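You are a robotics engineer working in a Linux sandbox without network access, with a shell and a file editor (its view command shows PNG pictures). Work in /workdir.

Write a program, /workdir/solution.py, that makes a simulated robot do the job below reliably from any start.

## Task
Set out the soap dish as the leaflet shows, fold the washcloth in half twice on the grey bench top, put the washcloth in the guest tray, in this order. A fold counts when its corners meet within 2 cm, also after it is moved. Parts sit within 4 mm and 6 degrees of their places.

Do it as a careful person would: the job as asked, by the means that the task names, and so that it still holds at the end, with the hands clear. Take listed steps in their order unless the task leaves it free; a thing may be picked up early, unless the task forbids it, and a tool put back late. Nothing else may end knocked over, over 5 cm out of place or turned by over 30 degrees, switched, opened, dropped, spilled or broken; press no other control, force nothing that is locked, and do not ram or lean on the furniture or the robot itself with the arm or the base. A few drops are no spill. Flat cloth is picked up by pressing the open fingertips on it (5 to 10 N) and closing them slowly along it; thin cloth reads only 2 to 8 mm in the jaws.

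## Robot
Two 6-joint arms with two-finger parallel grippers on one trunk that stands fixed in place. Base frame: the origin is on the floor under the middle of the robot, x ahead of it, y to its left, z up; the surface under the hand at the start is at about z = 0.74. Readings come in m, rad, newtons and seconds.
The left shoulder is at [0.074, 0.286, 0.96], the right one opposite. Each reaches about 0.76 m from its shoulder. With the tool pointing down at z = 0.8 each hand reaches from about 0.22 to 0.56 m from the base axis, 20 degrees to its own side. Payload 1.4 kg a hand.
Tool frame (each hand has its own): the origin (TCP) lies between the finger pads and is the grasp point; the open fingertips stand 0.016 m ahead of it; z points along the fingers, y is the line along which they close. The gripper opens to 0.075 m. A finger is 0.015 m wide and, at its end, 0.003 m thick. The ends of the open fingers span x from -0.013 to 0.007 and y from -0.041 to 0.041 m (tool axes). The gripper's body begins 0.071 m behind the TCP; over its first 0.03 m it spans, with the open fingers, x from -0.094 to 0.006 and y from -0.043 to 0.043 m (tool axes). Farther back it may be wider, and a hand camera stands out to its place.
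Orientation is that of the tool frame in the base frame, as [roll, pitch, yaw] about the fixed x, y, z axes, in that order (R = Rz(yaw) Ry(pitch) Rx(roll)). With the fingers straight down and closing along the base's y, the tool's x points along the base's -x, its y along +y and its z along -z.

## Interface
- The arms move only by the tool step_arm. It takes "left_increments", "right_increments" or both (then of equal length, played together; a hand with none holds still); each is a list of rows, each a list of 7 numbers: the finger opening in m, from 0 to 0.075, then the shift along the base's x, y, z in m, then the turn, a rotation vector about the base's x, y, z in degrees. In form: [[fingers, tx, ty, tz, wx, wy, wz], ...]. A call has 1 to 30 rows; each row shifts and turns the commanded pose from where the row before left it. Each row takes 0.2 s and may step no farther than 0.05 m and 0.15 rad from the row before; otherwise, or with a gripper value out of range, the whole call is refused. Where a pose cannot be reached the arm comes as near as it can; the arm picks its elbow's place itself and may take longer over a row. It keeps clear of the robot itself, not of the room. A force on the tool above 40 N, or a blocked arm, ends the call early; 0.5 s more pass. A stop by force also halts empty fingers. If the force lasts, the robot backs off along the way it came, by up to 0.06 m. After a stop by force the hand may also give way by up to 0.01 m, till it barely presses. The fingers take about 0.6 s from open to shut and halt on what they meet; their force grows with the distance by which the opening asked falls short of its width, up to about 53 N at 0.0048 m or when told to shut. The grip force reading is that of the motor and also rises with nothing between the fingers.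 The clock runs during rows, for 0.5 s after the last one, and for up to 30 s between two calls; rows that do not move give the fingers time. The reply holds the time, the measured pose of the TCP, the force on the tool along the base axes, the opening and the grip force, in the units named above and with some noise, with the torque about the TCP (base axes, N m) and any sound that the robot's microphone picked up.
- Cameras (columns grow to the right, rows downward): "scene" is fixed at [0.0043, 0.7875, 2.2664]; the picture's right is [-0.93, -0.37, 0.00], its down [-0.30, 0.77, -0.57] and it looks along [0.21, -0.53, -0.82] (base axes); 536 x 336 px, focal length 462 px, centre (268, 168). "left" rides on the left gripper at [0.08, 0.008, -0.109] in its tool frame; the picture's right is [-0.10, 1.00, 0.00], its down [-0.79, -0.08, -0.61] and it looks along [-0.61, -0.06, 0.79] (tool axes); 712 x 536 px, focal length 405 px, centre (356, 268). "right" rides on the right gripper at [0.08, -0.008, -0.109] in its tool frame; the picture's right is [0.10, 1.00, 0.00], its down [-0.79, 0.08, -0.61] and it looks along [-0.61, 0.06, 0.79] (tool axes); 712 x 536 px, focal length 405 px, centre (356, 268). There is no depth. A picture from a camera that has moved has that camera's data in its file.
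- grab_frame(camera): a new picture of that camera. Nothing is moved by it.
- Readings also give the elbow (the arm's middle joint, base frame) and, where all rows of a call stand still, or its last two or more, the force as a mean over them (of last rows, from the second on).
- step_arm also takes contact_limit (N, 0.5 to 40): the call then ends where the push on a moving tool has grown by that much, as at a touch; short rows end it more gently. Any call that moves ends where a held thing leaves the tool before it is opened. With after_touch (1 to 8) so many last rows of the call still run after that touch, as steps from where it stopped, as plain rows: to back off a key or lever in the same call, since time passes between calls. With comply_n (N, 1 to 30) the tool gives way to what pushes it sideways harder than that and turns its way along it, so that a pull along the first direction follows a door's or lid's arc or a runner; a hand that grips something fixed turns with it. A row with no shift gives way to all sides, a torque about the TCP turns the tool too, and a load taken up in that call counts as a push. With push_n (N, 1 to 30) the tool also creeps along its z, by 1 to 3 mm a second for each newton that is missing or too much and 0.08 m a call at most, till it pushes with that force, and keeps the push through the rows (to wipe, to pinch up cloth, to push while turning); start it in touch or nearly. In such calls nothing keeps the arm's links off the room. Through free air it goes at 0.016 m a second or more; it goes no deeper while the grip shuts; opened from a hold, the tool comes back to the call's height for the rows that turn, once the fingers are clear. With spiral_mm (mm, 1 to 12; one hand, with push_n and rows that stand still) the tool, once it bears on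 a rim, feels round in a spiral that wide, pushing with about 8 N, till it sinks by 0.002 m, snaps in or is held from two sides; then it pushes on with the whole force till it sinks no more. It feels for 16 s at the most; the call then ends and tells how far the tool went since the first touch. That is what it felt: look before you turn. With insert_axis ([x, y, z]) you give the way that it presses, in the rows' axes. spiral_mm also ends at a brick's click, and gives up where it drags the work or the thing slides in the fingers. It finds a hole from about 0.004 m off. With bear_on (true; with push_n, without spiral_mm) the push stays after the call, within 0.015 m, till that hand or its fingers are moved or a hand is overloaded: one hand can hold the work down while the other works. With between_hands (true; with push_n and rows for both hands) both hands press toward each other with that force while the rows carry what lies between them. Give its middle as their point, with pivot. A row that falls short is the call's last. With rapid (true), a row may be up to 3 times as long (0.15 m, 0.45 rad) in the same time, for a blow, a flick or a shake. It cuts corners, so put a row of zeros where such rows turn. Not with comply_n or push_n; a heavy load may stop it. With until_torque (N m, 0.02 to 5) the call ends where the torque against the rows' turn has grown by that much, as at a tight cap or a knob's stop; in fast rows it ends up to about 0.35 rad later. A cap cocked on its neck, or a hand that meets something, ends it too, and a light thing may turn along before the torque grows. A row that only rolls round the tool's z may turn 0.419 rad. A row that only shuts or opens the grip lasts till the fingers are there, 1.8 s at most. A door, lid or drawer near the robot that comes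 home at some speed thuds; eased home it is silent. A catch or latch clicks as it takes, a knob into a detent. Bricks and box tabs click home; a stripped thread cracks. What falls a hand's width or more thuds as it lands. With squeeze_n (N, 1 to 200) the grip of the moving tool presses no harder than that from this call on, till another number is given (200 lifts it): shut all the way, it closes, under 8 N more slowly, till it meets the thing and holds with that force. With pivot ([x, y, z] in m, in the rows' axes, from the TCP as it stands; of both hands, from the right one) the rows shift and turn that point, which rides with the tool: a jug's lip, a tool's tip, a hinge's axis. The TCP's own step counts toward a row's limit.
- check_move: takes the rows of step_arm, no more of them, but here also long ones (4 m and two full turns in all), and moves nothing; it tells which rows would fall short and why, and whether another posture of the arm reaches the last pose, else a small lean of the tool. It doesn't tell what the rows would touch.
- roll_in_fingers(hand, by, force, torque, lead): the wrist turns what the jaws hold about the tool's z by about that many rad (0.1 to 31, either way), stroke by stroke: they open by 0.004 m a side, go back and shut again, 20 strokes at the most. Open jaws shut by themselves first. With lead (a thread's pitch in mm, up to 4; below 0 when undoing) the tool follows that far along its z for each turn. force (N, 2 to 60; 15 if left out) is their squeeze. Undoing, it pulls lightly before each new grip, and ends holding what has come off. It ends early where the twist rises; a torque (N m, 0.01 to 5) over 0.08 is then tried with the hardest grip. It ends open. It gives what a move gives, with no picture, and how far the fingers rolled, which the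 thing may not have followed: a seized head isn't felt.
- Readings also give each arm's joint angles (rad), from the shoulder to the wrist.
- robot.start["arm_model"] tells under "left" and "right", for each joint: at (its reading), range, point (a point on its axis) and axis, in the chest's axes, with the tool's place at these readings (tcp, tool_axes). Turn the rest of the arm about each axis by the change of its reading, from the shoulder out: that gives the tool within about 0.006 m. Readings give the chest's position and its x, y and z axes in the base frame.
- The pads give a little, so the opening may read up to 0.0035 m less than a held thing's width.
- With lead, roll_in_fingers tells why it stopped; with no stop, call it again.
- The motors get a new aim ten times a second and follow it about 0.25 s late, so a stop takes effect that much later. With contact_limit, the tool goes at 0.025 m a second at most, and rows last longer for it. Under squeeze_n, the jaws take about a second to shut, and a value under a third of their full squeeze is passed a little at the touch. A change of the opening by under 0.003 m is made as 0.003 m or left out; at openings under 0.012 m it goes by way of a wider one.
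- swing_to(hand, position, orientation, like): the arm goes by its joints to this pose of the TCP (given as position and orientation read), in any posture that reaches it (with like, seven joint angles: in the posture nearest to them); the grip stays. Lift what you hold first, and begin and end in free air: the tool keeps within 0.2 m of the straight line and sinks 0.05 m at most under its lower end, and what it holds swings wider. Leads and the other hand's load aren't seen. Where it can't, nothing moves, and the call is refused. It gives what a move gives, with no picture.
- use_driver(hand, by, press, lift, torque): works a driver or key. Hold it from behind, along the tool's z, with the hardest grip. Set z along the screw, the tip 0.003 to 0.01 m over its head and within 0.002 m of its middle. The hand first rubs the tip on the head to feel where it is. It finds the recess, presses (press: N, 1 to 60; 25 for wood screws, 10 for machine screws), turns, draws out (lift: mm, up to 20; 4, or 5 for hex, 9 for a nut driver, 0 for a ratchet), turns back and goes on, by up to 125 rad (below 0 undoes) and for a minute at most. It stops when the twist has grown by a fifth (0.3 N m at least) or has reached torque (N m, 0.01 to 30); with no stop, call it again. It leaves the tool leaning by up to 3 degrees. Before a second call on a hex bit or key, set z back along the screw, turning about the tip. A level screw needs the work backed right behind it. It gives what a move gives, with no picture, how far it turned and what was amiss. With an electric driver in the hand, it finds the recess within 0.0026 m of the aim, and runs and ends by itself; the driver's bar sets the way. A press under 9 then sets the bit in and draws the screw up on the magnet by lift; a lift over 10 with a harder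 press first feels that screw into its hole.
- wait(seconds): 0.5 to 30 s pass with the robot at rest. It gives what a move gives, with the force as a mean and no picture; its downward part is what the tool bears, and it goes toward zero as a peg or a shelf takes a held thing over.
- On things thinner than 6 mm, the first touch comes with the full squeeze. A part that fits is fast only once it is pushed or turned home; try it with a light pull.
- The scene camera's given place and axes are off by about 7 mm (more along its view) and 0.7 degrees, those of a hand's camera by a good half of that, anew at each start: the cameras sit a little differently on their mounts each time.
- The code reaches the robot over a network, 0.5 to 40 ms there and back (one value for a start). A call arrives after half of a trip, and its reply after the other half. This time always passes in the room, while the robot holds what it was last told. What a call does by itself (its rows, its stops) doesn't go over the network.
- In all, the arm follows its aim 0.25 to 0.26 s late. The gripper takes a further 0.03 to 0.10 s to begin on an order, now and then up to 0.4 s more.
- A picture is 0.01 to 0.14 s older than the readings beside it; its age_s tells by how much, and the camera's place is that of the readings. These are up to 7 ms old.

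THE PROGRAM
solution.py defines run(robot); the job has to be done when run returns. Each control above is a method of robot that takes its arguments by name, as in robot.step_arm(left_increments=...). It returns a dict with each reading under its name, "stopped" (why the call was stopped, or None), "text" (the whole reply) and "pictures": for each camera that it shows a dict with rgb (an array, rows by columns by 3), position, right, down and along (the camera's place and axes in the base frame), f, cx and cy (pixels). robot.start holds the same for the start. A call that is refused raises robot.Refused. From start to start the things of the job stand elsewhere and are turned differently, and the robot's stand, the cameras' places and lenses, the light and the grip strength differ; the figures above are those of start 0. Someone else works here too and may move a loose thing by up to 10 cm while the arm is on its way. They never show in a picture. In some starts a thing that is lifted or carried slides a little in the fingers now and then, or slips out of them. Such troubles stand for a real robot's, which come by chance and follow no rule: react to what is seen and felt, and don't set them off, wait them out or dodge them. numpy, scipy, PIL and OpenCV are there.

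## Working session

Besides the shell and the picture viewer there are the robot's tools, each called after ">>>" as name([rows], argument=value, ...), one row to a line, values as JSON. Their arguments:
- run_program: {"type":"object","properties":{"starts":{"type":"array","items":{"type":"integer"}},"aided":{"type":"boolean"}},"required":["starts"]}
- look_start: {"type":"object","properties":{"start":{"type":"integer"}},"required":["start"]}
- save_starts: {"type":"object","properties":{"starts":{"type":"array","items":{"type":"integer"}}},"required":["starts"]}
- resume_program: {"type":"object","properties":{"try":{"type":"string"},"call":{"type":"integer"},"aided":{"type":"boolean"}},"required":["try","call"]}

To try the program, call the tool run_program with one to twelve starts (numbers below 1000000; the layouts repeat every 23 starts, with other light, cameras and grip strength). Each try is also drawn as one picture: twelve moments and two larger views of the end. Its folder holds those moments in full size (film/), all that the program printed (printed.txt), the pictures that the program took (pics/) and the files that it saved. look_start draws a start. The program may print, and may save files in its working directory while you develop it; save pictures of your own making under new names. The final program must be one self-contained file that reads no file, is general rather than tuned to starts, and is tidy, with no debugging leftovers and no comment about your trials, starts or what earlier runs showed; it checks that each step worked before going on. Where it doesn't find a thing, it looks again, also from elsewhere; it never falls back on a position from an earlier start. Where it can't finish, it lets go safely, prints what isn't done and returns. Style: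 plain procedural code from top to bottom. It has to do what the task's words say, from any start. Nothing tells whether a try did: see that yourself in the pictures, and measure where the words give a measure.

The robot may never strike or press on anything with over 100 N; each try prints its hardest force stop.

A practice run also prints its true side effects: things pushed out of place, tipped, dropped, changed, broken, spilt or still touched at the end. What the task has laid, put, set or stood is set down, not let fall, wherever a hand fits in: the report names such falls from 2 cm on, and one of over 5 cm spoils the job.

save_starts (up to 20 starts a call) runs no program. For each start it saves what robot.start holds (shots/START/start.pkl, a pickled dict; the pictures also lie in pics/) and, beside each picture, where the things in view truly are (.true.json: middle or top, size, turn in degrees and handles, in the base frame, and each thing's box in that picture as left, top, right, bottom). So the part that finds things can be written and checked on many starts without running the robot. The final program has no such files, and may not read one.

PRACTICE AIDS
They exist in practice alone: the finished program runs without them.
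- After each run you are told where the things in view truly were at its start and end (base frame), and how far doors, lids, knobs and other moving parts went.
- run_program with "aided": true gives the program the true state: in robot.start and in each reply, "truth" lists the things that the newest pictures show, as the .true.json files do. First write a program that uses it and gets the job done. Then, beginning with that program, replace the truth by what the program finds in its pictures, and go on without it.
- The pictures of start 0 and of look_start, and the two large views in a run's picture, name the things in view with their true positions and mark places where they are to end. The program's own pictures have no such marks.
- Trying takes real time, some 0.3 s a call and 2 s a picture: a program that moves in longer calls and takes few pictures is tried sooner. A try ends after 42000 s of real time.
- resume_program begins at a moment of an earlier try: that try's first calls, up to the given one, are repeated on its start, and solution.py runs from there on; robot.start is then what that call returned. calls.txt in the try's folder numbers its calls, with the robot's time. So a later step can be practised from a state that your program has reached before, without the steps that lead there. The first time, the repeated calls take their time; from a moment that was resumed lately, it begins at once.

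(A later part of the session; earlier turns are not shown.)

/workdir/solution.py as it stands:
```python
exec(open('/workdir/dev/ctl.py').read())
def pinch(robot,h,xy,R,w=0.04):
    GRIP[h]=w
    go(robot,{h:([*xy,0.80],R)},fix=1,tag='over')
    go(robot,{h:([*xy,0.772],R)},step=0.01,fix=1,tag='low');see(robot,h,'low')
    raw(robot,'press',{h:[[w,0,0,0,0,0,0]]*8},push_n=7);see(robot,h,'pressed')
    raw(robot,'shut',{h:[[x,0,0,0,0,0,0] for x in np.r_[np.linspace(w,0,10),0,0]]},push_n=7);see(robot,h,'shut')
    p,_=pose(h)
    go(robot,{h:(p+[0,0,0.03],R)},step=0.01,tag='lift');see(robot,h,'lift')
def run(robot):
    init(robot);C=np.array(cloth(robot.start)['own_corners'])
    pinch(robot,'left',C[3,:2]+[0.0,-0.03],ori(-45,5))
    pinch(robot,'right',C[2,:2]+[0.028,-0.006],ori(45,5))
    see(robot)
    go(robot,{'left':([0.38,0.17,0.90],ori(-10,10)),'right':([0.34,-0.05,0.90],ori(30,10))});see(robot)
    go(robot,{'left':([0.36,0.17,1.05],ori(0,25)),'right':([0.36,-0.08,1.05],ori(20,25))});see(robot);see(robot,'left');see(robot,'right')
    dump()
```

```bash
cd /workdir; ls; ls src dev runs
```

```text
dev
pics
runs
shots
solution.py
src
start0
view
dev:
__pycache__
build.py
cal1.py
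cal2.py
cal3.py
cal4.py
cal5.py
ctl.py
exp_head.py
fing.py
kin.py
lib.py
mont.py
vis.py

runs:
002_start1
004_start0
005_start5
005_start9
006_start5
007_start5
008_start10

src:
10_arm.py
20_see.py
```

```bash
cd /workdir; cat src/10_arm.py
```

```text
"""Sets out the soap dish, folds the washcloth in half twice and lays it in the guest tray.

The arms' readings are some degrees off, so both arms are first calibrated on pictures of the
tray. Every thing is then measured again from close by before it is taken or set down, and each
step is checked in a new picture. Lengths are in m, angles in rad, places in the base frame.
"""
import cv2
import numpy as np
from scipy import ndimage
from scipy.optimize import least_squares
from scipy.spatial.transform import Rotation

HANDS = ("left", "right")
OTHER = {"left": "right", "right": "left"}
BENCH_Z = 0.74
UP = np.array([0.0, 0.0, 1.0])
DEG = np.pi / 180

ROBOT = {}    # the link to the robot and its last reply
ARM = {}      # by hand: model, calibration and state of the command
THINGS = {}   # by name: where the thing was last measured
SIGHTS = []   # measurements of things at rest, for the calibration
BENCH = {}    # the bench top's front and left edges


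# ------------------------------------------------------------------ geometry

def turn(vector):
    return cv2.Rodrigues(np.asarray(vector, float))[0]


def turn_of(matrix):
    return Rotation.from_matrix(matrix).as_rotvec()


def yaw_matrix(yaw):
    return turn([0, 0, yaw])


def yaw_of(matrix):
    return np.arctan2(matrix[1, 0], matrix[0, 0])


def wrap(angle, period=2 * np.pi):
    return (angle + period / 2) % period - period / 2


def unit(vector):
    return vector / (np.linalg.norm(vector, axis=-1, keepdims=True) + 1e-12)


def heading(yaw):
    return np.array([np.cos(yaw), np.sin(yaw), 0.0])


def compose(a, b):
    """Poses are pairs of a position and a rotation matrix."""
    return a[0] + a[1] @ b[0], a[1] @ b[1]


def inverse(a):
    return -a[1].T @ a[0], a[1].T


def flat_pose(x, y, z, yaw):
    return np.array([x, y, z], float), yaw_matrix(yaw)


def raised(pose, height):
    return pose[0] + height * UP, pose[1]


# ------------------------------------------------------------------ the arms

JOINTS = [0, 1, 3, 4, 5, 6]
UPRIGHT = np.array([0, 0, 1, 1, 1, 0]) * np.pi / 2
DOWN = np.diag([-1.0, 1.0, -1.0])
TIP = np.array([-0.001, 0.0, 0.016])   # between the fingertips, in the tool frame
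OPEN = 0.075
FRICTION = np.array([0.0055, 0.021, 0.016, 0.010, 0.009, 0.010])   # how far a joint trails
STIFFNESS = np.array([80.0, 80.0, 80.0, 40.0, 40.0, 10.0])         # N m a radian

# Spread of an arm's errors: joint zeros, shift and tilt of its base, shift and turn of its hand, sag.
ERROR_SPREAD = np.r_[np.array([1, 1.5, 1.5, 3, 3, 3]) * DEG, [0.008] * 3, [0.6 * DEG] * 2,
                     [0.003] * 3, [1.5 * DEG] * 3, [0.02] * 2]


def tool_axes(yaw, lean=0.0, side=0.0):
    """Fingers down and closing across the heading yaw; lean tips them towards that heading."""
    return yaw_matrix(yaw) @ turn([side, 0, 0]) @ turn([0, -lean, 0]) @ DOWN


def chain(hand, q):
    """The model's TCP pose at these joint angles, with a point and the axis of each joint."""
    arm = ARM[hand]
    pose, points, axes = (np.zeros(3), np.eye(3)), [], []
    for point, axis, angle in zip(arm["point"], arm["axis"], q - arm["at"]):
        points.append(pose[0] + pose[1] @ point)
        axes.append(pose[1] @ axis)
        step = turn(axis * angle)
        pose = compose(pose, (point - step @ point, step))
    return compose(pose, arm["tcp"]), np.array(points), np.array(axes)


def model_joints(hand, positions, axes):
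    """Joint angles that give these TCP poses in the model; a stretched arm where too far."""
    tcp, points, joint_axes = ARM[hand]["upright"]
    wrist = np.array([points[3, 0], points[3, 1], points[4, 2]])
    fore = points[3] - points[2]
    upper, lower = np.linalg.norm(points[2] - points[1]), np.linalg.norm(fore)
    w = positions + axes @ (DOWN.T @ (wrist - tcp[0])) - np.r_[points[0, :2], points[1, 2]]
    swing = np.arctan2(w[:, 1], w[:, 0])
    local = Rotation.from_rotvec(np.outer(-swing, UP)).as_matrix() @ axes @ DOWN.T
    pitch = np.arctan2(local[:, 0, 2], local[:, 2, 2])
    tilt = -np.arcsin(np.clip(local[:, 1, 2], -1, 1))
    roll = np.arctan2(local[:, 1, 0], local[:, 1, 1])
    drop = points[3, 2] - wrist[2]
    out = np.hypot(w[:, 0], w[:, 1]) - (points[1, 0] - points[0, 0]) + drop * np.sin(pitch)
    high = w[:, 2] + drop * np.cos(pitch)
    bend = np.arccos(np.clip((out ** 2 + high ** 2 - upper ** 2 - lower ** 2) / (2 * upper * lower), -1, 1))
    shoulder = np.arctan2(out, high) - np.arctan2(lower * np.sin(bend), upper + lower * np.cos(bend))
    elbow = bend - np.arctan2(fore[0], fore[2])
    return UPRIGHT + np.c_[swing * np.sign(joint_axes[0, 2]), shoulder, elbow, pitch - shoulder - elbow,
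                           tilt * np.sign(joint_axes[4, 0]), roll * np.sign(joint_axes[5, 2])]


def sag_levers(q):
    """Rough level distance of the wrist from the shoulder and from the elbow."""
    fore = 0.25 * np.sin(q[..., 1] + q[..., 2] - 0.24)
    return np.stack([0.26 * np.sin(q[..., 1]) + fore - 0.35, fore - 0.2], -1)


def error_frames(hand):
    error, shoulder = ARM[hand]["error"], ARM[hand]["upright"][1][1]
    tilt = turn([error[9], error[10], 0])
    return (shoulder - tilt @ shoulder + error[6:9], tilt), (TIP + error[11:14], turn(error[14:17]))


def tip_pose(hand, q, with_twists=False):
    """Calibrated pose of the fingertips; on request also its twist for each of the arm's errors."""
    error, levers = ARM[hand]["error"], sag_levers(q)
    base, mount = error_frames(hand)
    tcp, points, axes = chain(hand, q + error[:6] + np.r_[0, error[17:] * levers, 0, 0, 0])
    pose = compose(compose(base, tcp), mount)
    if not with_twists:
        return pose
    joints = np.c_[np.cross(axes, pose[0] - base[0] - points @ base[1].T), axes]
    level, none = np.eye(3)[:2], np.zeros((3, 3))
    return pose, np.r_[joints, np.c_[np.eye(3), none], np.c_[np.cross(level, pose[0] - points[1]), level],
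                       np.c_[pose[1].T, none], np.c_[none, pose[1].T], joints[1:3] * levers[:, None]].T


def joints_for(hand, poses):
    """Joint readings that put the fingertips at these poses, and how much room the joints have left."""
    error = ARM[hand]["error"]
    base, mount = (inverse(frame) for frame in error_frames(hand))
    positions, axes = np.array([p[0] for p in poses]), np.array([p[1] for p in poses])
    q = model_joints(hand, (positions + axes @ mount[0]) @ base[1].T + base[0], base[1] @ axes @ mount[1])
    q -= error[:6]
    q[:, 1:3] -= error[17:] * sag_levers(q)
    low, high = ARM[hand]["range"].T
    return np.clip(q, low, high), np.minimum(q - low, high - q).min(1)


def in_reach(hand, poses, room=0.03):
    return joints_for(hand, poses)[1].min() > room


def hand_pose(hand):
    return tip_pose(hand, ARM[hand]["q"])


def read_tcp(reply, hand):
    return (np.array(reply[hand + "_position"]),
            Rotation.from_euler("xyz", reply[hand + "_orientation"]).as_matrix())


def take_reading(reply):
    ROBOT["reply"] = reply
    for hand in HANDS:
        position, axes = read_tcp(reply, hand)
        ARM[hand]["q"] = model_joints(hand, position[None], axes[None])[0]
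        ARM[hand]["width"] = reply[hand + "_grip_width"]


def camera_pose(picture):
    axes = np.array([picture["right"], picture["down"], picture["along"]], float).T
    return np.array(picture["position"], float), Rotation.from_matrix(axes).as_matrix()


def set_up(robot):
    ROBOT["link"] = robot
    for store in (THINGS, SIGHTS, BENCH):
        store.clear()
    start = robot.start
    chest = np.array(start["chest position"])
    for hand in HANDS:
        model = start["arm_model"][hand]
        limits = np.array(model["range"])[JOINTS] + np.outer(FRICTION + 0.012, [1, -1])
        limits[2, 0] = 0.42   # the elbow stays a little bent
        tips = compose(read_tcp(start, hand), (TIP, np.eye(3)))
        ARM[hand] = {
            "at": np.array(model["at"])[JOINTS], "range": limits,
            "point": np.array(model["point"])[JOINTS] + chest, "axis": unit(np.array(model["axis"])[JOINTS]),
            "tcp": (np.array(model["tcp"]) + chest, Rotation.from_matrix(np.array(model["tool_axes"]).T).as_matrix()),
            "camera": compose(inverse(tips), camera_pose(start["pictures"][hand])),
            "error": np.zeros(len(ERROR_SPREAD)), "grip": OPEN,
            "lead": np.zeros(6), "unsure": np.ones(6, bool)}
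        ARM[hand]["upright"] = chain(hand, UPRIGHT)
    take_reading(start)


# ------------------------------------------------------------------ moving

def send(rows, **options):
    """Plays rows for one or both hands and tells whether they ran in full."""
    count = len(next(iter(rows.values())))
    for first in range(0, count, 30):
        lists = {hand + "_increments": np.asarray(part[first:first + 30], float).tolist()
                 for hand, part in rows.items()}
        reply = ROBOT["link"].step_arm(**lists, **options)
        take_reading(reply)
        if reply["stopped"] or "out of reach" in reply["text"]:
            for hand in rows:
                ARM[hand].update(lead=np.zeros(6), unsure=np.ones(6, bool))
            return False
    return True


def still_rows(openings):
    return [[opening, 0, 0, 0, 0, 0, 0] for opening in openings]


def rows_along(hand, commands):
    """Rows that take the hand's command through these joint angles."""
    arm = ARM[hand]
    poses = [chain(hand, q)[0] for q in [arm["q"] + arm["lead"], *commands]]
    return np.array([np.r_[arm["grip"], b[0] - a[0], turn_of(b[1] @ a[1].T) / DEG] for a, b in zip(poses, poses[1:])])


def send_commands(commands, rest=1, **options):
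    rows = {hand: rows_along(hand, path) for hand, path in commands.items()}
    sizes = np.max([np.maximum(np.linalg.norm(r[:, 1:4], axis=1) / 0.049, np.linalg.norm(r[:, 4:], axis=1) / 8.4)
                    for r in rows.values()], axis=0)
    pieces = sizes.astype(int) + 1
    for hand, part in rows.items():
        part[:, 1:] /= pieces[:, None]
        rows[hand] = list(np.repeat(part, pieces, axis=0)) + still_rows([ARM[hand]["grip"]] * rest)
    if not send(rows, **options):
        return False
    for hand, path in commands.items():
        ARM[hand]["lead"] = path[-1] - ARM[hand]["q"]
    return True


def follow(paths, touching=False, rest=1, **options):
    """Takes the joints along these paths. Each command leads its joint by what friction holds back."""
    commands, ways, before = {}, {}, {hand: ARM[hand]["q"] for hand in paths}
    for hand, path in paths.items():
        aim, lead, way = ARM[hand]["q"], ARM[hand]["lead"], np.zeros(6)
        commands[hand] = []
        for q in path:
            moves = abs(q - aim) > 0.0015
            way = np.where(moves, np.sign(q - aim), way)
            if len(path) == 1:
                pulling = (way * lead > 0.7 * FRICTION) & (way * lead < 1.5 * FRICTION)
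                lead = np.where(moves & ~pulling, 0.85 * way * FRICTION, lead)
            else:
                lead = np.where(moves, way * FRICTION, lead)
            aim = np.where(moves, q, aim)
            commands[hand].append(aim + lead)
        ways[hand] = way
    if not send_commands(commands, rest, **options):
        return False
    for hand in paths:
        arm = ARM[hand]
        if not touching:
            slid = (ways[hand] != 0) & (abs(arm["q"] - before[hand]) > 0.004)
            arm["lead"] += slid * np.where(arm["unsure"], 1.0, 0.2) * (ways[hand] * FRICTION - arm["lead"])
            arm["unsure"] &= ~slid
    return True


def eased(count):
    """Fractions of a move that starts briskly and ends gently."""
    share = np.arange(1, count + 1) / count
    return np.sin(share * np.pi / 2) if count > 2 else share


def between(a, b, share):
    return a[0] + share * (b[0] - a[0]), turn(share * turn_of(b[1] @ a[1].T)) @ a[1]


def move(targets, step=0.025, within=None, **options):
    """Moves the fingertips in straight lines; with within, goes on until they are that near."""
    starts = {hand: hand_pose(hand) for hand in targets}
    count = 1 + int(max(max(np.linalg.norm(pose[0] - starts[hand][0]) / step,
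                            np.linalg.norm(turn_of(pose[1] @ starts[hand][1].T)) / 0.1)
                        for hand, pose in targets.items()))
    done = follow({hand: joints_for(hand, [between(starts[hand], pose, s) for s in eased(count)])[0]
                   for hand, pose in targets.items()}, **options)
    for _ in range(4 if within else 0):
        off = {hand: joints_for(hand, [pose])[0] for hand, pose in targets.items() if miss(hand, pose) > within}
        if not off:
            break
        done = follow(off, **options)
    return done


def miss(hand, pose):
    now = hand_pose(hand)
    return np.linalg.norm(np.r_[now[0] - pose[0], 0.06 * turn_of(now[1] @ pose[1].T)])


def travel(hand, pose, height=0.0, within=None):
    """Goes to a pose by the joints; on the way the fingertips keep above height and both ends."""
    now = hand_pose(hand)
    far = np.linalg.norm((pose[0] - now[0])[:2]) > 0.03 or np.linalg.norm(turn_of(pose[1] @ now[1].T)) > 0.4
    floor = max(min(now[0][2], pose[0][2]), height if far else 0.0)
    stops = [ARM[hand]["q"]] + [lifted_joints(hand, end, floor) for end in (now, pose)]
    stops.append(joints_for(hand, [pose])[0][0])
    path = []
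    for leg, (a, b) in enumerate(zip(stops, stops[1:])):
        size = np.max(abs(b - a) / [0.08, 0.08, 0.1, 0.12, 0.12, 0.13])
        if size < 0.02:
            continue
        for share in eased(int(size * 1.3) + 2):
            q = a + share * (b - a)
            path.append(lifted_joints(hand, tip_pose(hand, q), floor) if leg == 1 else q)
    done = follow({hand: path}, rest=2) if path else True
    if within and miss(hand, pose) > within:
        done = move({hand: pose}, within=within)
    return done


def lifted_joints(hand, pose, floor):
    """Joint angles for this pose, raised to floor if lower; the tool tips outwards if it must."""
    position = np.r_[pose[0][:2], max(pose[0][2], floor)]
    outwards = unit(np.cross(position - ARM[hand]["point"][0], UP))
    q, room = joints_for(hand, [(position, turn(outwards * tip) @ pose[1]) for tip in np.arange(0, 0.6, 0.02)])
    return q[np.argmax(room > -1e-6)]


def set_grip(hand, opening, rows=4, **options):
    ARM[hand]["grip"] = opening
    return send({hand: still_rows([opening] * rows)}, **options)


def park(hand):
    """Takes the arm out to its own side, clear of the other one."""
    yaw = (0.35 if hand == "left" else -0.35)
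    pose = np.r_[ARM[hand]["point"][0][:2], 0.98] + 0.22 * heading(yaw), tool_axes(yaw, 5 * DEG)
    if np.linalg.norm(hand_pose(hand)[0] - pose[0]) > 0.04:
        travel(hand, pose, 0.87)
```

```bash
cd /workdir; cat src/20_see.py; cat dev/build.py dev/lib.py dev/mont.py
```

```text
# ------------------------------------------------------------------ pictures

# Convex pieces of the finger on the tool's +y side (y from its pad), in the tool frame.
FINGER_CUTS = [(0.016, 0.0065, -0.008, 0.003), (-0.013, 0.006, -0.029, 0.007),
               (-0.052, 0.006, -0.058, 0.024), (-0.071, 0.004, -0.060, 0.025)]
APEX = np.array([0.0062, 0.0388, 0.0150])   # the corner of an open fingertip that the camera sees on top


def project(view, points):
    local = (points - view["pose"][0]) @ view["pose"][1]
    return local[..., :2] / np.maximum(local[..., 2:], 1e-3) * view["f"] + view["centre"]


def on_plane(view, pixels, z):
    rays = np.c_[(pixels - view["centre"]) / view["f"], np.ones(len(pixels))] @ view["pose"][1].T
    return view["pose"][0] + rays * ((z - view["pose"][0][2]) / np.minimum(rays[:, 2:], -1e-3))


def sample(image, pixels):
    """Interpolated values of an image at pixels given as an array of rows by columns by 2."""
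    pixels = pixels.astype(np.float32)
    return cv2.remap(image, pixels[..., 0], pixels[..., 1], cv2.INTER_LINEAR, borderMode=cv2.BORDER_REPLICATE)


def gripper_mask(view, hand, width):
    """Where the hand's own gripper hides the view."""
    mask = np.zeros(view["rgb"].shape[:2], np.uint8)
    pieces = [[(x, y, z) for x in (0.004, -0.06) for y in (-0.062, 0.062) for z in (-0.062, -0.085)]]
    for side in (-1, 1):
        cuts = [[(x, side * (width / 2 + y), z) for x in (near, far) for y in (0, thick)]
                for z, near, far, thick in FINGER_CUTS]
        pieces += [a + b for a, b in zip(cuts, cuts[1:])]
    for piece in pieces:
        pixels = project(view | {"pose": ARM[hand]["camera"]}, np.array(piece) - TIP)
        cv2.fillConvexPoly(mask, cv2.convexHull(pixels.round().astype(np.int32)), 1)
    return cv2.dilate(mask, np.ones((9, 9), np.uint8)) > 0


def make_view(picture, camera):
    rgb = np.asarray(picture["rgb"])
    view = {"camera": camera, "rgb": rgb, "f": picture["f"], "centre": np.array([picture["cx"], picture["cy"]]) - 0.5,
            "log": np.log(cv2.GaussianBlur(rgb.astype(np.float32), (0, 0), 0.8) + 6)}
    if camera in HANDS:
        view.update(q=ARM[camera]["q"], width=ARM[camera]["width"])
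        return refresh(view)
    return view | {"pose": camera_pose(picture), "blind": np.zeros(rgb.shape[:2], bool)}


def refresh(view):
    """Works out a hand camera's place with the present calibration."""
    hand = view["camera"]
    view["hand"] = tip_pose(hand, view["q"])
    view["pose"] = compose(view["hand"], ARM[hand]["camera"])
    view["blind"] = gripper_mask(view, hand, view["width"])
    return view


def look(camera):
    return make_view(ROBOT["link"].grab_frame(camera=camera)["pictures"][camera], camera)


def shade(view, weights):
    return view["log"] @ np.array(weights, np.float32)


def fingertip_pixel(view, guess):
    """The top of the dark fingertip near this pixel, if it stands out from what is behind it."""
    left, top = int(guess[0]) - 40, int(guess[1]) - 40
    patch = cv2.GaussianBlur(view["rgb"].max(2).astype(np.float32), (0, 0), 0.7)[top:top + 100, left:left + 80]
    patch = cv2.resize(patch, None, fx=4, fy=4)
    dark, light = np.percentile(patch[-60:], 15), np.median(patch[:200])
    mask = cv2.morphologyEx((patch < dark + 0.45 * (light - dark)).astype(np.uint8), cv2.MORPH_OPEN, np.ones((9, 9)))
    labels = cv2.connectedComponents(mask)[1]
    if light < 1.6 * dark + 5 or not labels[-1].any():
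        return None
    rows, columns = np.nonzero(labels == np.bincount(labels[-1][labels[-1] > 0]).argmax())
    cap = columns[rows < rows.min() + 10]
    if rows.min() < 8 or np.ptp(cap) > 50:
        return None
    return np.array([left + (cap.mean() + 0.5) / 4 - 0.5, top + rows.min() / 4 - 0.5])


def calibrate_camera(hand, views):
    """Finds how the camera sits on the gripper from where it sees the open fingertips."""
    mount, corners = ARM[hand]["camera"], APEX * [[1, -1, 1], [1, 1, 1]] - TIP
    typical = {"rgb": np.median([view["rgb"] for view in views], axis=0)}
    seen = []
    for guess in project(views[0] | {"pose": mount}, corners):
        found = [p for p in (fingertip_pixel(view, guess) for view in views + [typical]) if p is not None]
        if not found:
            return False
        seen.append(np.median(found, axis=0))

    def moved(x):
        return mount[0] + x[:3], mount[1] @ yaw_matrix(x[3])

    change = least_squares(lambda x: (project(views[0] | {"pose": moved(x)}, corners) - seen).ravel(),
                           np.zeros(4), x_scale=0.01).x
    if np.linalg.norm(change[:3]) > 0.02 or abs(change[3]) > 2 * DEG:
        return False
    ARM[hand]["camera"] = moved(change)
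    return True


# ------------------------------------------------------------------ shapes of the things

# Weights of log red, green and blue that are high on a material.
WOODY, BRIGHT, WHITE = (1, 0, -1), (1 / 3, 1 / 3, 1 / 3), (0, 0.3, 0.7)
BROWN, PINK, GREEN = (0.7, -0.7, -0.5), (1, -2, 1), (-1, 1.5, -0.5)
TRAY_FLOOR, DECK, POCKET_Y, WELL_Y, WELL = 0.005, 0.013, 0.100, -0.039, 0.194
X, Y, Z = np.eye(3)


def edge_points(a, b, faces, weights, radius=0.0, crease=False):
    """Points along an edge between two faces. A crease shows from every side, others only as an outline."""
    a, b = np.array(a, float), np.array(b, float)
    count = max(2, round(np.linalg.norm(b - a) / 0.004))
    return [(a + (b - a) * (i + 0.5) / count - radius * (faces[0] + faces[1]), unit(b - a), *faces,
             weights, radius, crease) for i in range(count)]


def ring_points(half, y, z, level, facing, weights, radius=0.0, trim=0.0, crease=False):
    """The four edges of a level rectangle; facing is 1 for a block and -1 for a hole."""
    points = []
    for s in (-1, 1):
        points += edge_points((s * half[0], y - half[1] + trim, z), (s * half[0], y + half[1] - trim, z),
                              (level, facing * s * X), weights, radius, crease)
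        points += edge_points((trim - half[0], y + s * half[1], z), (half[0] - trim, y + s * half[1], z),
                              (level, facing * s * Y), weights, radius, crease)
    return points


def block_points(size, weights, radius, corner):
    half = np.array(size[:2]) / 2
    points = ring_points(half, 0, size[2], Z, 1, weights, radius, corner)
    points += ring_points(half, 0, 0, -Z, 1, weights, radius, corner)
    for sx, sy in ((1, 1), (1, -1), (-1, 1), (-1, -1)):
        x, y = sx * half[0], sy * half[1]
        points += edge_points((x, y, radius), (x, y, size[2] - radius), (sx * X, sy * Y), weights, corner)
    return points


def shape(size, boxes, points, tone, period):
    names = ("point", "along", "face", "other face", "weights", "radius", "crease")
    return {"size": np.array(size), "boxes": np.array(boxes, float), "tone": tone, "period": period,
            **{name: np.array(values) for name, values in zip(names, zip(*points))}}


def tray_shape(w=0.103, n=0.142, h=0.026, wall=0.006, pocket=(0.0485, 0.030)):
    front = WELL_Y + WELL / 2
    boxes = [[(-w, -n, 0), (wall - w, n, h)], [(w - wall, -n, 0), (w, n, h)], [(-w, -n, 0), (w, wall - n, h)],
             [(-w, -n, 0), (w, n, TRAY_FLOOR)], [(-w, front, 0), (w, POCKET_Y - pocket[1], DECK)],
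             [(-w, POCKET_Y + pocket[1], 0), (w, n, DECK)], [(-w, front, 0), (-pocket[0], n, DECK)],
             [(pocket[0], front, 0), (w, n, DECK)]]
    points = ring_points((w, n), 0, 0, -Z, 1, WOODY) + ring_points(pocket, POCKET_Y, DECK, Z, -1, BRIGHT, crease=True)
    for s in (-1, 1):
        points += edge_points((s * w, -n, h), (s * w, n, h), (Z, s * X), WOODY)
        points += edge_points((s * (w - wall), wall - n, h), (s * (w - wall), n, h), (Z, -s * X), BRIGHT, crease=True)
    points += edge_points((-w, -n, h), (w, -n, h), (Z, -Y), WOODY)
    points += edge_points((wall - w, n, DECK), (w - wall, n, DECK), (Z, Y), WOODY)
    points += edge_points((wall - w, wall - n, h), (w - wall, wall - n, h), (Z, Y), BRIGHT, crease=True)
    points += edge_points((wall - w, front, DECK), (w - wall, front, DECK), (Z, -Y), BRIGHT, crease=True)
    return shape((2 * w, 2 * n, h), boxes, points, (WOODY, 0.35), 2 * np.pi)


def dish_shape(n=0.0475, w=0.029, h=0.018, wall=0.003, radius=0.001, corner=0.005):
    boxes = [[(-n, -w, 0), (n, w, wall)], [(-n, -w, 0), (wall - n, w, h)], [(n - wall, -w, 0), (n, w, h)],
             [(-n, -w, 0), (n, wall - w, h)], [(-n, w - wall, 0), (n, w, h)]]
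    points = block_points((2 * n, 2 * w, h), WHITE, radius, corner)
    points += ring_points((n - wall, w - wall), 0, h, Z, -1, WHITE, radius, wall)
    return shape((2 * n, 2 * w, h), boxes, points, None, np.pi)


def rest_shape(n=0.042, w=0.0235, h=0.022, runner=0.006, step=0.015, slat=0.009, pitch=0.0168, radius=0.001):
    boxes, points = [], []
    for s in (-1, 1):
        y = s * (w - runner / 2)
        boxes.append([(-n, y - runner / 2, 0), (n, y + runner / 2, step)])
        points += [(p[0] + y * Y, *p[1:]) for p in block_points((2 * n, runner, step), BROWN, radius, radius)]
    for x in pitch * np.arange(-2, 3):
        boxes.append([(x - slat / 2, -w, step), (x + slat / 2, w, h)])
        points += [(p[0] + (x, 0, step), *p[1:]) for p in block_points((slat, 2 * w, h - step), BROWN, radius, radius)]
    return shape((2 * n, 2 * w, h), boxes, points, ((1, -0.7, -0.3), 0.2), np.pi)


def soap_shape(n=0.037, w=0.021, h=0.026, radius=0.005):
    return shape((2 * n, 2 * w, h), [[(-n, -w, 0), (n, w, h)]], block_points((2 * n, 2 * w, h), PINK, radius, radius),
                 (PINK, 0.2), np.pi)


SHAPES = {"tray": tray_shape(), "dish": dish_shape(), "rest": rest_shape(), "soap": soap_shape()}
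PARTS = ("dish", "rest", "soap")


# ------------------------------------------------------------------ measuring a thing by its edges

def rays_hit(boxes, eye, points, near, far):
    """Whether the lines of sight through the points meet a box between two multiples of their length."""
    rays = points - eye + 1e-9
    a, b = (boxes[:, None, 0] - eye) / rays, (boxes[:, None, 1] - eye) / rays
    enter, leave = np.minimum(a, b).max(2), np.maximum(a, b).min(2)
    return ((enter < leave) & (leave > near) & (enter < far)).any(0)


def visible_edges(view, name, pose, others):
    """The points of a thing's edges that this view shows, with their outward normals and colour weights."""
    form = SHAPES[name]
    eye = pose[1].T @ (view["pose"][0] - pose[0])
    sight = unit(form["point"] - eye)
    normal = unit(np.cross(form["along"], sight))
    outline = (sight * form["face"]).sum(1) * (sight * form["other face"]).sum(1) < 0
    outwards = np.where(form["crease"][:, None], form["other face"], form["face"] + form["other face"])
    normal *= np.sign((normal * outwards).sum(1))[:, None]
    points = form["point"] + normal * form["radius"][:, None]
    beside = points + normal * (0.0004 + 0.45 * form["radius"][:, None])
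    if name == "dish":
        hidden = rays_hit(form["boxes"], eye, beside, 0, 1.02)
    else:
        hidden = rays_hit(form["boxes"], eye, beside + normal * 0.001, 0, 9) | rays_hit(form["boxes"], eye, beside, 0, 9)
    covered = rays_hit(form["boxes"], eye, points + 0.0004 * Z, 0, 0.995)
    shown = np.where(form["crease"], ~covered, outline & ~hidden)
    points, normal = pose[0] + points[shown] @ pose[1].T, normal[shown] @ pose[1].T
    pixels = project(view, points)
    height, width = view["blind"].shape
    free = (pixels > 4).all(1) & (pixels < [width - 5, height - 5]).all(1)
    free &= (points - view["pose"][0]) @ view["pose"][1][:, 2] > 0.03
    free[free] &= ~view["blind"][pixels[free, 1].astype(int), pixels[free, 0].astype(int)]
    for other, (position, axes) in others.items():
        box = np.array([[-0.5, -0.5, 0], [0.5, 0.5, 1]]) * SHAPES[other]["size"] + [[-0.002], [0.002]]
        free &= ~rays_hit(box[None], axes.T @ (view["pose"][0] - position), (points - position) @ axes, 0, 1)
    return points[free], normal[free], form["weights"][shown][free]


def edge_offsets(view, pixels, across, weights, reach):
    """How far along its normal the picture's edge lies from each point, in pixels; NaN where none shows."""
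    steps = np.arange(-reach - 1.5, reach + 1.6, 0.5)
    line = pixels[:, None] + across[:, None] * steps[:, None]
    along = across[:, None, ::-1] * [1, -1]
    colours = np.mean([sample(view["log"], line + along * shift) for shift in (-2.4, -1.2, 0, 1.2, 2.4)], axis=0)
    profile = (colours * weights[:, None]).sum(2)
    fall = np.pad(profile[:, :-4] - profile[:, 4:], ((0, 0), (2, 2)))
    fall[sample(view["blind"].astype(np.float32), line) > 0] = 0
    best = np.clip((fall * np.exp(-0.5 * (steps / reach) ** 2)).argmax(1), 3, len(steps) - 4)
    before, peak, after = (fall[np.arange(len(best)), best + i] for i in (-1, 0, 1))
    offsets = steps[best] + 0.25 * np.clip((before - after) / np.minimum(before - 2 * peak + after, -1e-6), -1, 1)
    return np.where((peak > 0.06) & (before > 0) & (after > 0) & (peak >= np.maximum(before, after)), offsets, np.nan)


def fit(view, name, pose, spread, search=0.006, others=None):
    """Lays a thing's edges on those of the picture, starting from a pose that is known to about spread
    (shift and turn in its own axes). Gives the pose, the share of edge points that fit and their normal
    equations, or None if too little of it shows."""
    prior = pose
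    reach = max(3.0, search * view["f"] / np.linalg.norm(pose[0] - view["pose"][0]))
    for reach in [max(2.5, reach * 0.7 ** i) for i in range(3 + int(np.log(reach / 2.5) / 0.357))]:
        points, normals, weights = visible_edges(view, name, pose, others or {})
        if len(points) < 15:
            return None
        pixels = project(view, points)
        across = project(view, points + 1e-4 * normals) - pixels
        scale = np.linalg.norm(across, axis=1) / 1e-4
        offsets = edge_offsets(view, pixels, unit(across), weights, reach)
        found = ~np.isnan(offsets)
        levers, directions = (points - pose[0]) @ pose[1], normals @ pose[1]
        slopes = (np.c_[directions, np.cross(levers, directions)] * scale[:, None])[found]
        away = np.r_[pose[1].T @ (pose[0] - prior[0]), turn_of(prior[1].T @ pose[1])]
        step = np.zeros(6)
        for width in np.array([1.0, 0.5, 0.3, 0.25, 0.25]) * reach:
            rest = offsets[found] - slopes @ step
            weight = 1 / (1 + (rest / width) ** 2) ** 2 / max(1.0, reach / 4) ** 2
            normal = slopes.T @ (slopes * weight[:, None])
            step = np.linalg.solve(normal + np.diag(spread ** -2.0),
                                   slopes.T @ (weight * offsets[found]) - away / spread ** 2)
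        pose = compose(pose, (step[:3], turn(step[3:])))
    rest = offsets[found] - slopes @ step
    return {"pose": pose, "share": (abs(rest) < np.maximum(1.0, 0.0005 * scale[found])).sum() / len(points),
            "count": len(points), "normal": normal, "pull": slopes.T @ (weight * rest),
            "spread": np.sqrt(np.diag(np.linalg.inv(normal + np.diag(spread ** -2.0))))}


# ------------------------------------------------------------------ searching the bench

CELL = 0.002
GRID = np.stack(np.meshgrid(np.arange(0.12, 0.86, CELL), np.arange(-0.70, 0.56, CELL), indexing="ij"), -1)


def from_above(view, image, z):
    """An image redrawn on the grid of the level z, and how well the view shows each cell."""
    points = np.dstack([GRID, np.full(GRID.shape[:2], z)])
    pixels = project(view, points)
    clear = np.pad(~view["blind"][2:-2, 2:-2], 2).astype(np.float32)
    rays = points - view["pose"][0]
    steep = -rays[..., 2] / np.linalg.norm(rays, axis=2)
    shown = (sample(clear, pixels) > 0.99) & (rays @ view["pose"][1][:, 2] > 0.03) & (steep > 0.3)
    return sample(image, pixels), (shown * steep ** 2).astype(np.float32)


def evidence(views, name, level):
    """For each cell, between -1 and 1: whether it looks like this thing, standing at that level."""
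    form, total, weight = SHAPES[name], 0.0, 0.15
    for view in views:
        if form["tone"]:
            weights, threshold = form["tone"]
            tone, shown = from_above(view, shade(view, weights), level + form["size"][2] * 0.6)
            vote = np.clip((tone - threshold) / (0.4 * threshold), -1, 1)
            if name == "rest":
                light, _ = from_above(view, shade(view, BRIGHT), level + form["size"][2] * 0.6)
                usual = np.percentile(light[shown > 0], 70) if shown.any() else 0.0
                vote = np.minimum(vote, np.clip((usual - 0.35 - light) / 0.15, -1, 1))
        else:
            light, shown = from_above(view, shade(view, WHITE), level + form["size"][2])
            ridge = cv2.morphologyEx(light, cv2.MORPH_TOPHAT, np.ones((6, 6), np.uint8))
            vote = cv2.dilate(np.clip(ridge / 0.07 - 1, -1, 1), np.ones((2, 2), np.uint8))
        total, weight = total + vote * shown, weight + shown
    return (total / weight).astype(np.float32)


def template(name, yaw):
    size = SHAPES[name]["size"]
    half = int((np.hypot(size[0], size[1]) / 2 + 0.03) / CELL)
    cells = np.stack(np.meshgrid(*[np.arange(-half, half + 1) * CELL] * 2, indexing="ij"), -1)
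    outside = (abs(cells @ yaw_matrix(yaw)[:2, :2]) - size[:2] / 2).max(2)
    if name == "dish":
        on, off = abs(outside + 0.0015) < 0.002, (abs(outside + 0.0015) > 0.007) & (outside < 0.014)
    else:
        on, off = outside < 0, (outside > 0.006) & (outside < 0.022)
    return (on / on.sum() - off / off.sum()).astype(np.float32) / 2


def candidates(views, name, level=BENCH_Z, count=3):
    """The likeliest places of a thing in these views, best first, each with a score of up to 1."""
    votes = evidence(views, name, level)
    yaws = np.arange(0, np.pi, 6 * DEG)
    scores = np.array([cv2.filter2D(votes, -1, template(name, yaw), borderType=cv2.BORDER_CONSTANT) for yaw in yaws])
    best, places = scores.max(0), []
    for _ in range(count):
        i, j = np.unravel_index(best.argmax(), best.shape)
        places.append((best[i, j], flat_pose(*GRID[i, j], level, yaws[scores[:, i, j].argmax()])))
        best[np.linalg.norm(GRID - GRID[i, j], axis=2) < 0.04] = -1
    return places


# ------------------------------------------------------------------ calibration

def note_sight(view, name, found):
    """Keeps a measurement of a thing that lies on the bench; it stays one landmark until it is moved."""
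    thing = THINGS.get(name)
    if not thing or not thing.get("mark"):
        thing = THINGS[name] = {"mark": {"place": np.r_[found["pose"][0][:2], yaw_of(found["pose"][1])]}}
    thing["pose"] = levelled(found["pose"], BENCH_Z)
    SIGHTS.append({"hand": view["camera"], "q": view["q"], "mark": thing["mark"], "normal": found["normal"],
                   "pull": found["pull"], "seen": compose(inverse(view["pose"]), found["pose"])})


def levelled(pose, z):
    return flat_pose(pose[0][0], pose[0][1], z, yaw_of(pose[1]))


def calibrate():
    """Fits the errors of both arms, and the places of the landmarks, to all sights."""
    marks = list({id(sight["mark"]): sight["mark"] for sight in SIGHTS}.values())
    column = {id(mark): 2 * len(ERROR_SPREAD) + 3 * i for i, mark in enumerate(marks)}
    play = np.array([0.1, 0.1, 0.1, 0.25, 0.25, 0.25]) * DEG
    for lenience in (100.0, 10.0, 3.0, 1.0, 1.0):
        stiffness = np.r_[np.tile(ERROR_SPREAD ** -2.0, 2), np.ones(3 * len(marks))]
        normal = np.diag(stiffness)
        pull = -stiffness * np.r_[ARM["left"]["error"], ARM["right"]["error"], np.zeros(3 * len(marks))]
        for sight in SIGHTS:
            hand, place = sight["hand"], sight["mark"]["place"]
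            tips, twists = tip_pose(hand, sight["q"], True)
            position, axes = compose(compose(tips, ARM[hand]["camera"]), sight["seen"])
            gap = np.r_[axes.T @ (np.r_[place[:2], BENCH_Z] - position), turn_of(axes.T @ yaw_matrix(place[2]))]
            carried = np.r_[axes.T @ (twists[:3] + np.cross(twists[3:].T, position - tips[0]).T), axes.T @ twists[3:]]
            slopes = np.zeros((6, len(pull)))
            first = HANDS.index(hand) * len(ERROR_SPREAD)
            slopes[:, first:first + len(ERROR_SPREAD)] = -carried
            first = column[id(sight["mark"])]
            slopes[:3, first:first + 2], slopes[3:, first + 2] = axes.T[:, :2], axes[2]
            noise = (carried[:, :6] * play ** 2) @ carried[:, :6].T + np.diag([0.0007 ** 2] * 3 + [(0.2 * DEG) ** 2] * 3)
            soften = np.linalg.inv(np.eye(6) + sight["normal"] @ noise)
            weight = soften @ sight["normal"]
            force = soften @ sight["pull"] - weight @ gap
            sight["misfit"] = force @ np.linalg.solve(weight + np.eye(6), force)
            trust = 1 / (1 + sight["misfit"] / (12 * lenience))
            normal += trust * slopes.T @ weight @ slopes
            pull += trust * slopes.T @ force
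        step = np.linalg.solve(normal, pull)
        for hand, change in zip(HANDS, step[:2 * len(ERROR_SPREAD)].reshape(2, -1)):
            ARM[hand]["error"] = ARM[hand]["error"] + change
        for mark in marks:
            mark["place"] = mark["place"] + step[column[id(mark)]:][:3]
    for thing in THINGS.values():
        if thing.get("mark"):
            x, y, yaw = thing["mark"]["place"]
            thing["pose"] = flat_pose(x, y, BENCH_Z, yaw)
import sys,glob
# usage: build.py            -> final solution.py ;  build.py hook.py -> dev solution.py
src=''.join(open(f).read() for f in sorted(glob.glob('/workdir/src/*.py')))
if len(sys.argv)>1:
    src+='\n\n'+open('/workdir/dev/hooks.py').read()+''.join('\n'+open(f).read() for f in sys.argv[1:] if f!='-')
open('/workdir/solution.py','w').write(src)
import glob,pickle,sys,json,os
for _f in sorted(glob.glob('/workdir/src/*.py')): exec(compile(open(_f).read(),_f,'exec'))
np.set_printoptions(precision=4,suppress=True,linewidth=200)
from mont import mont
class Fake:
    def __init__(s,st): s.start=st
def shot(s): return pickle.load(open(f'/workdir/shots/{s}/start.pkl','rb'))
NAMES={'tray':'guest tray','dish':'soap dish','rest':'slatted soap rest','soap':'soap bar'}
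def truth_poses(things):
    o={}
    for n,m in NAMES.items():
        for t in things:
            if t['name']==m and 'centre' in t: o[n]=flat_pose(*t['centre'][:2],t['foot_top_z'][0],t['yaw']*DEG)
    return o
def layout(s):
    T=json.load(open(f'/workdir/shots/{s%23}/pics/000_scene.true.json'))['things'];return truth_poses(T),T
def overlay(view,items,im=None,zoom=1):
    im=cv2.resize(view['rgb'][...,::-1],None,fx=zoom,fy=zoom,interpolation=cv2.INTER_CUBIC) if im is None else im
    for name,pose,col in items:
        P,_,_=visible_edges(view,name,pose,{})
        for u in (project(view,P)+0.5)*zoom-0.5: cv2.circle(im,(int(round(u[0])),int(round(u[1]))),0 if zoom<2 else 1,col,-1)
    return im
import sys, cv2, numpy as np
def mont(files, cols, scale=1.0, labels=None, out='view/m.png'):
    ims=[]
    for i,f in enumerate(files):
        im=cv2.imread(f) if isinstance(f,str) else f
        im=cv2.resize(im,None,fx=scale,fy=scale,interpolation=cv2.INTER_AREA if scale<1 else cv2.INTER_CUBIC)
        lab=labels[i] if labels else (f[-28:] if isinstance(f,str) else str(i))
        cv2.putText(im,str(lab),(4,14),0,0.45,(0,255,255),1,cv2.LINE_AA)
        ims.append(im)
    h=max(i.shape[0] for i in ims); w=max(i.shape[1] for i in ims)
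    rows=(len(ims)+cols-1)//cols
    M=np.zeros((rows*h,cols*w,3),np.uint8)
    for i,im in enumerate(ims):
        r,c=divmod(i,cols); M[r*h:r*h+im.shape[0],c*w:c*w+im.shape[1]]=im
    cv2.imwrite(out,M)
if __name__=='__main__':
    mont(sys.argv[4:],int(sys.argv[2]),float(sys.argv[3]),out=sys.argv[1])
```

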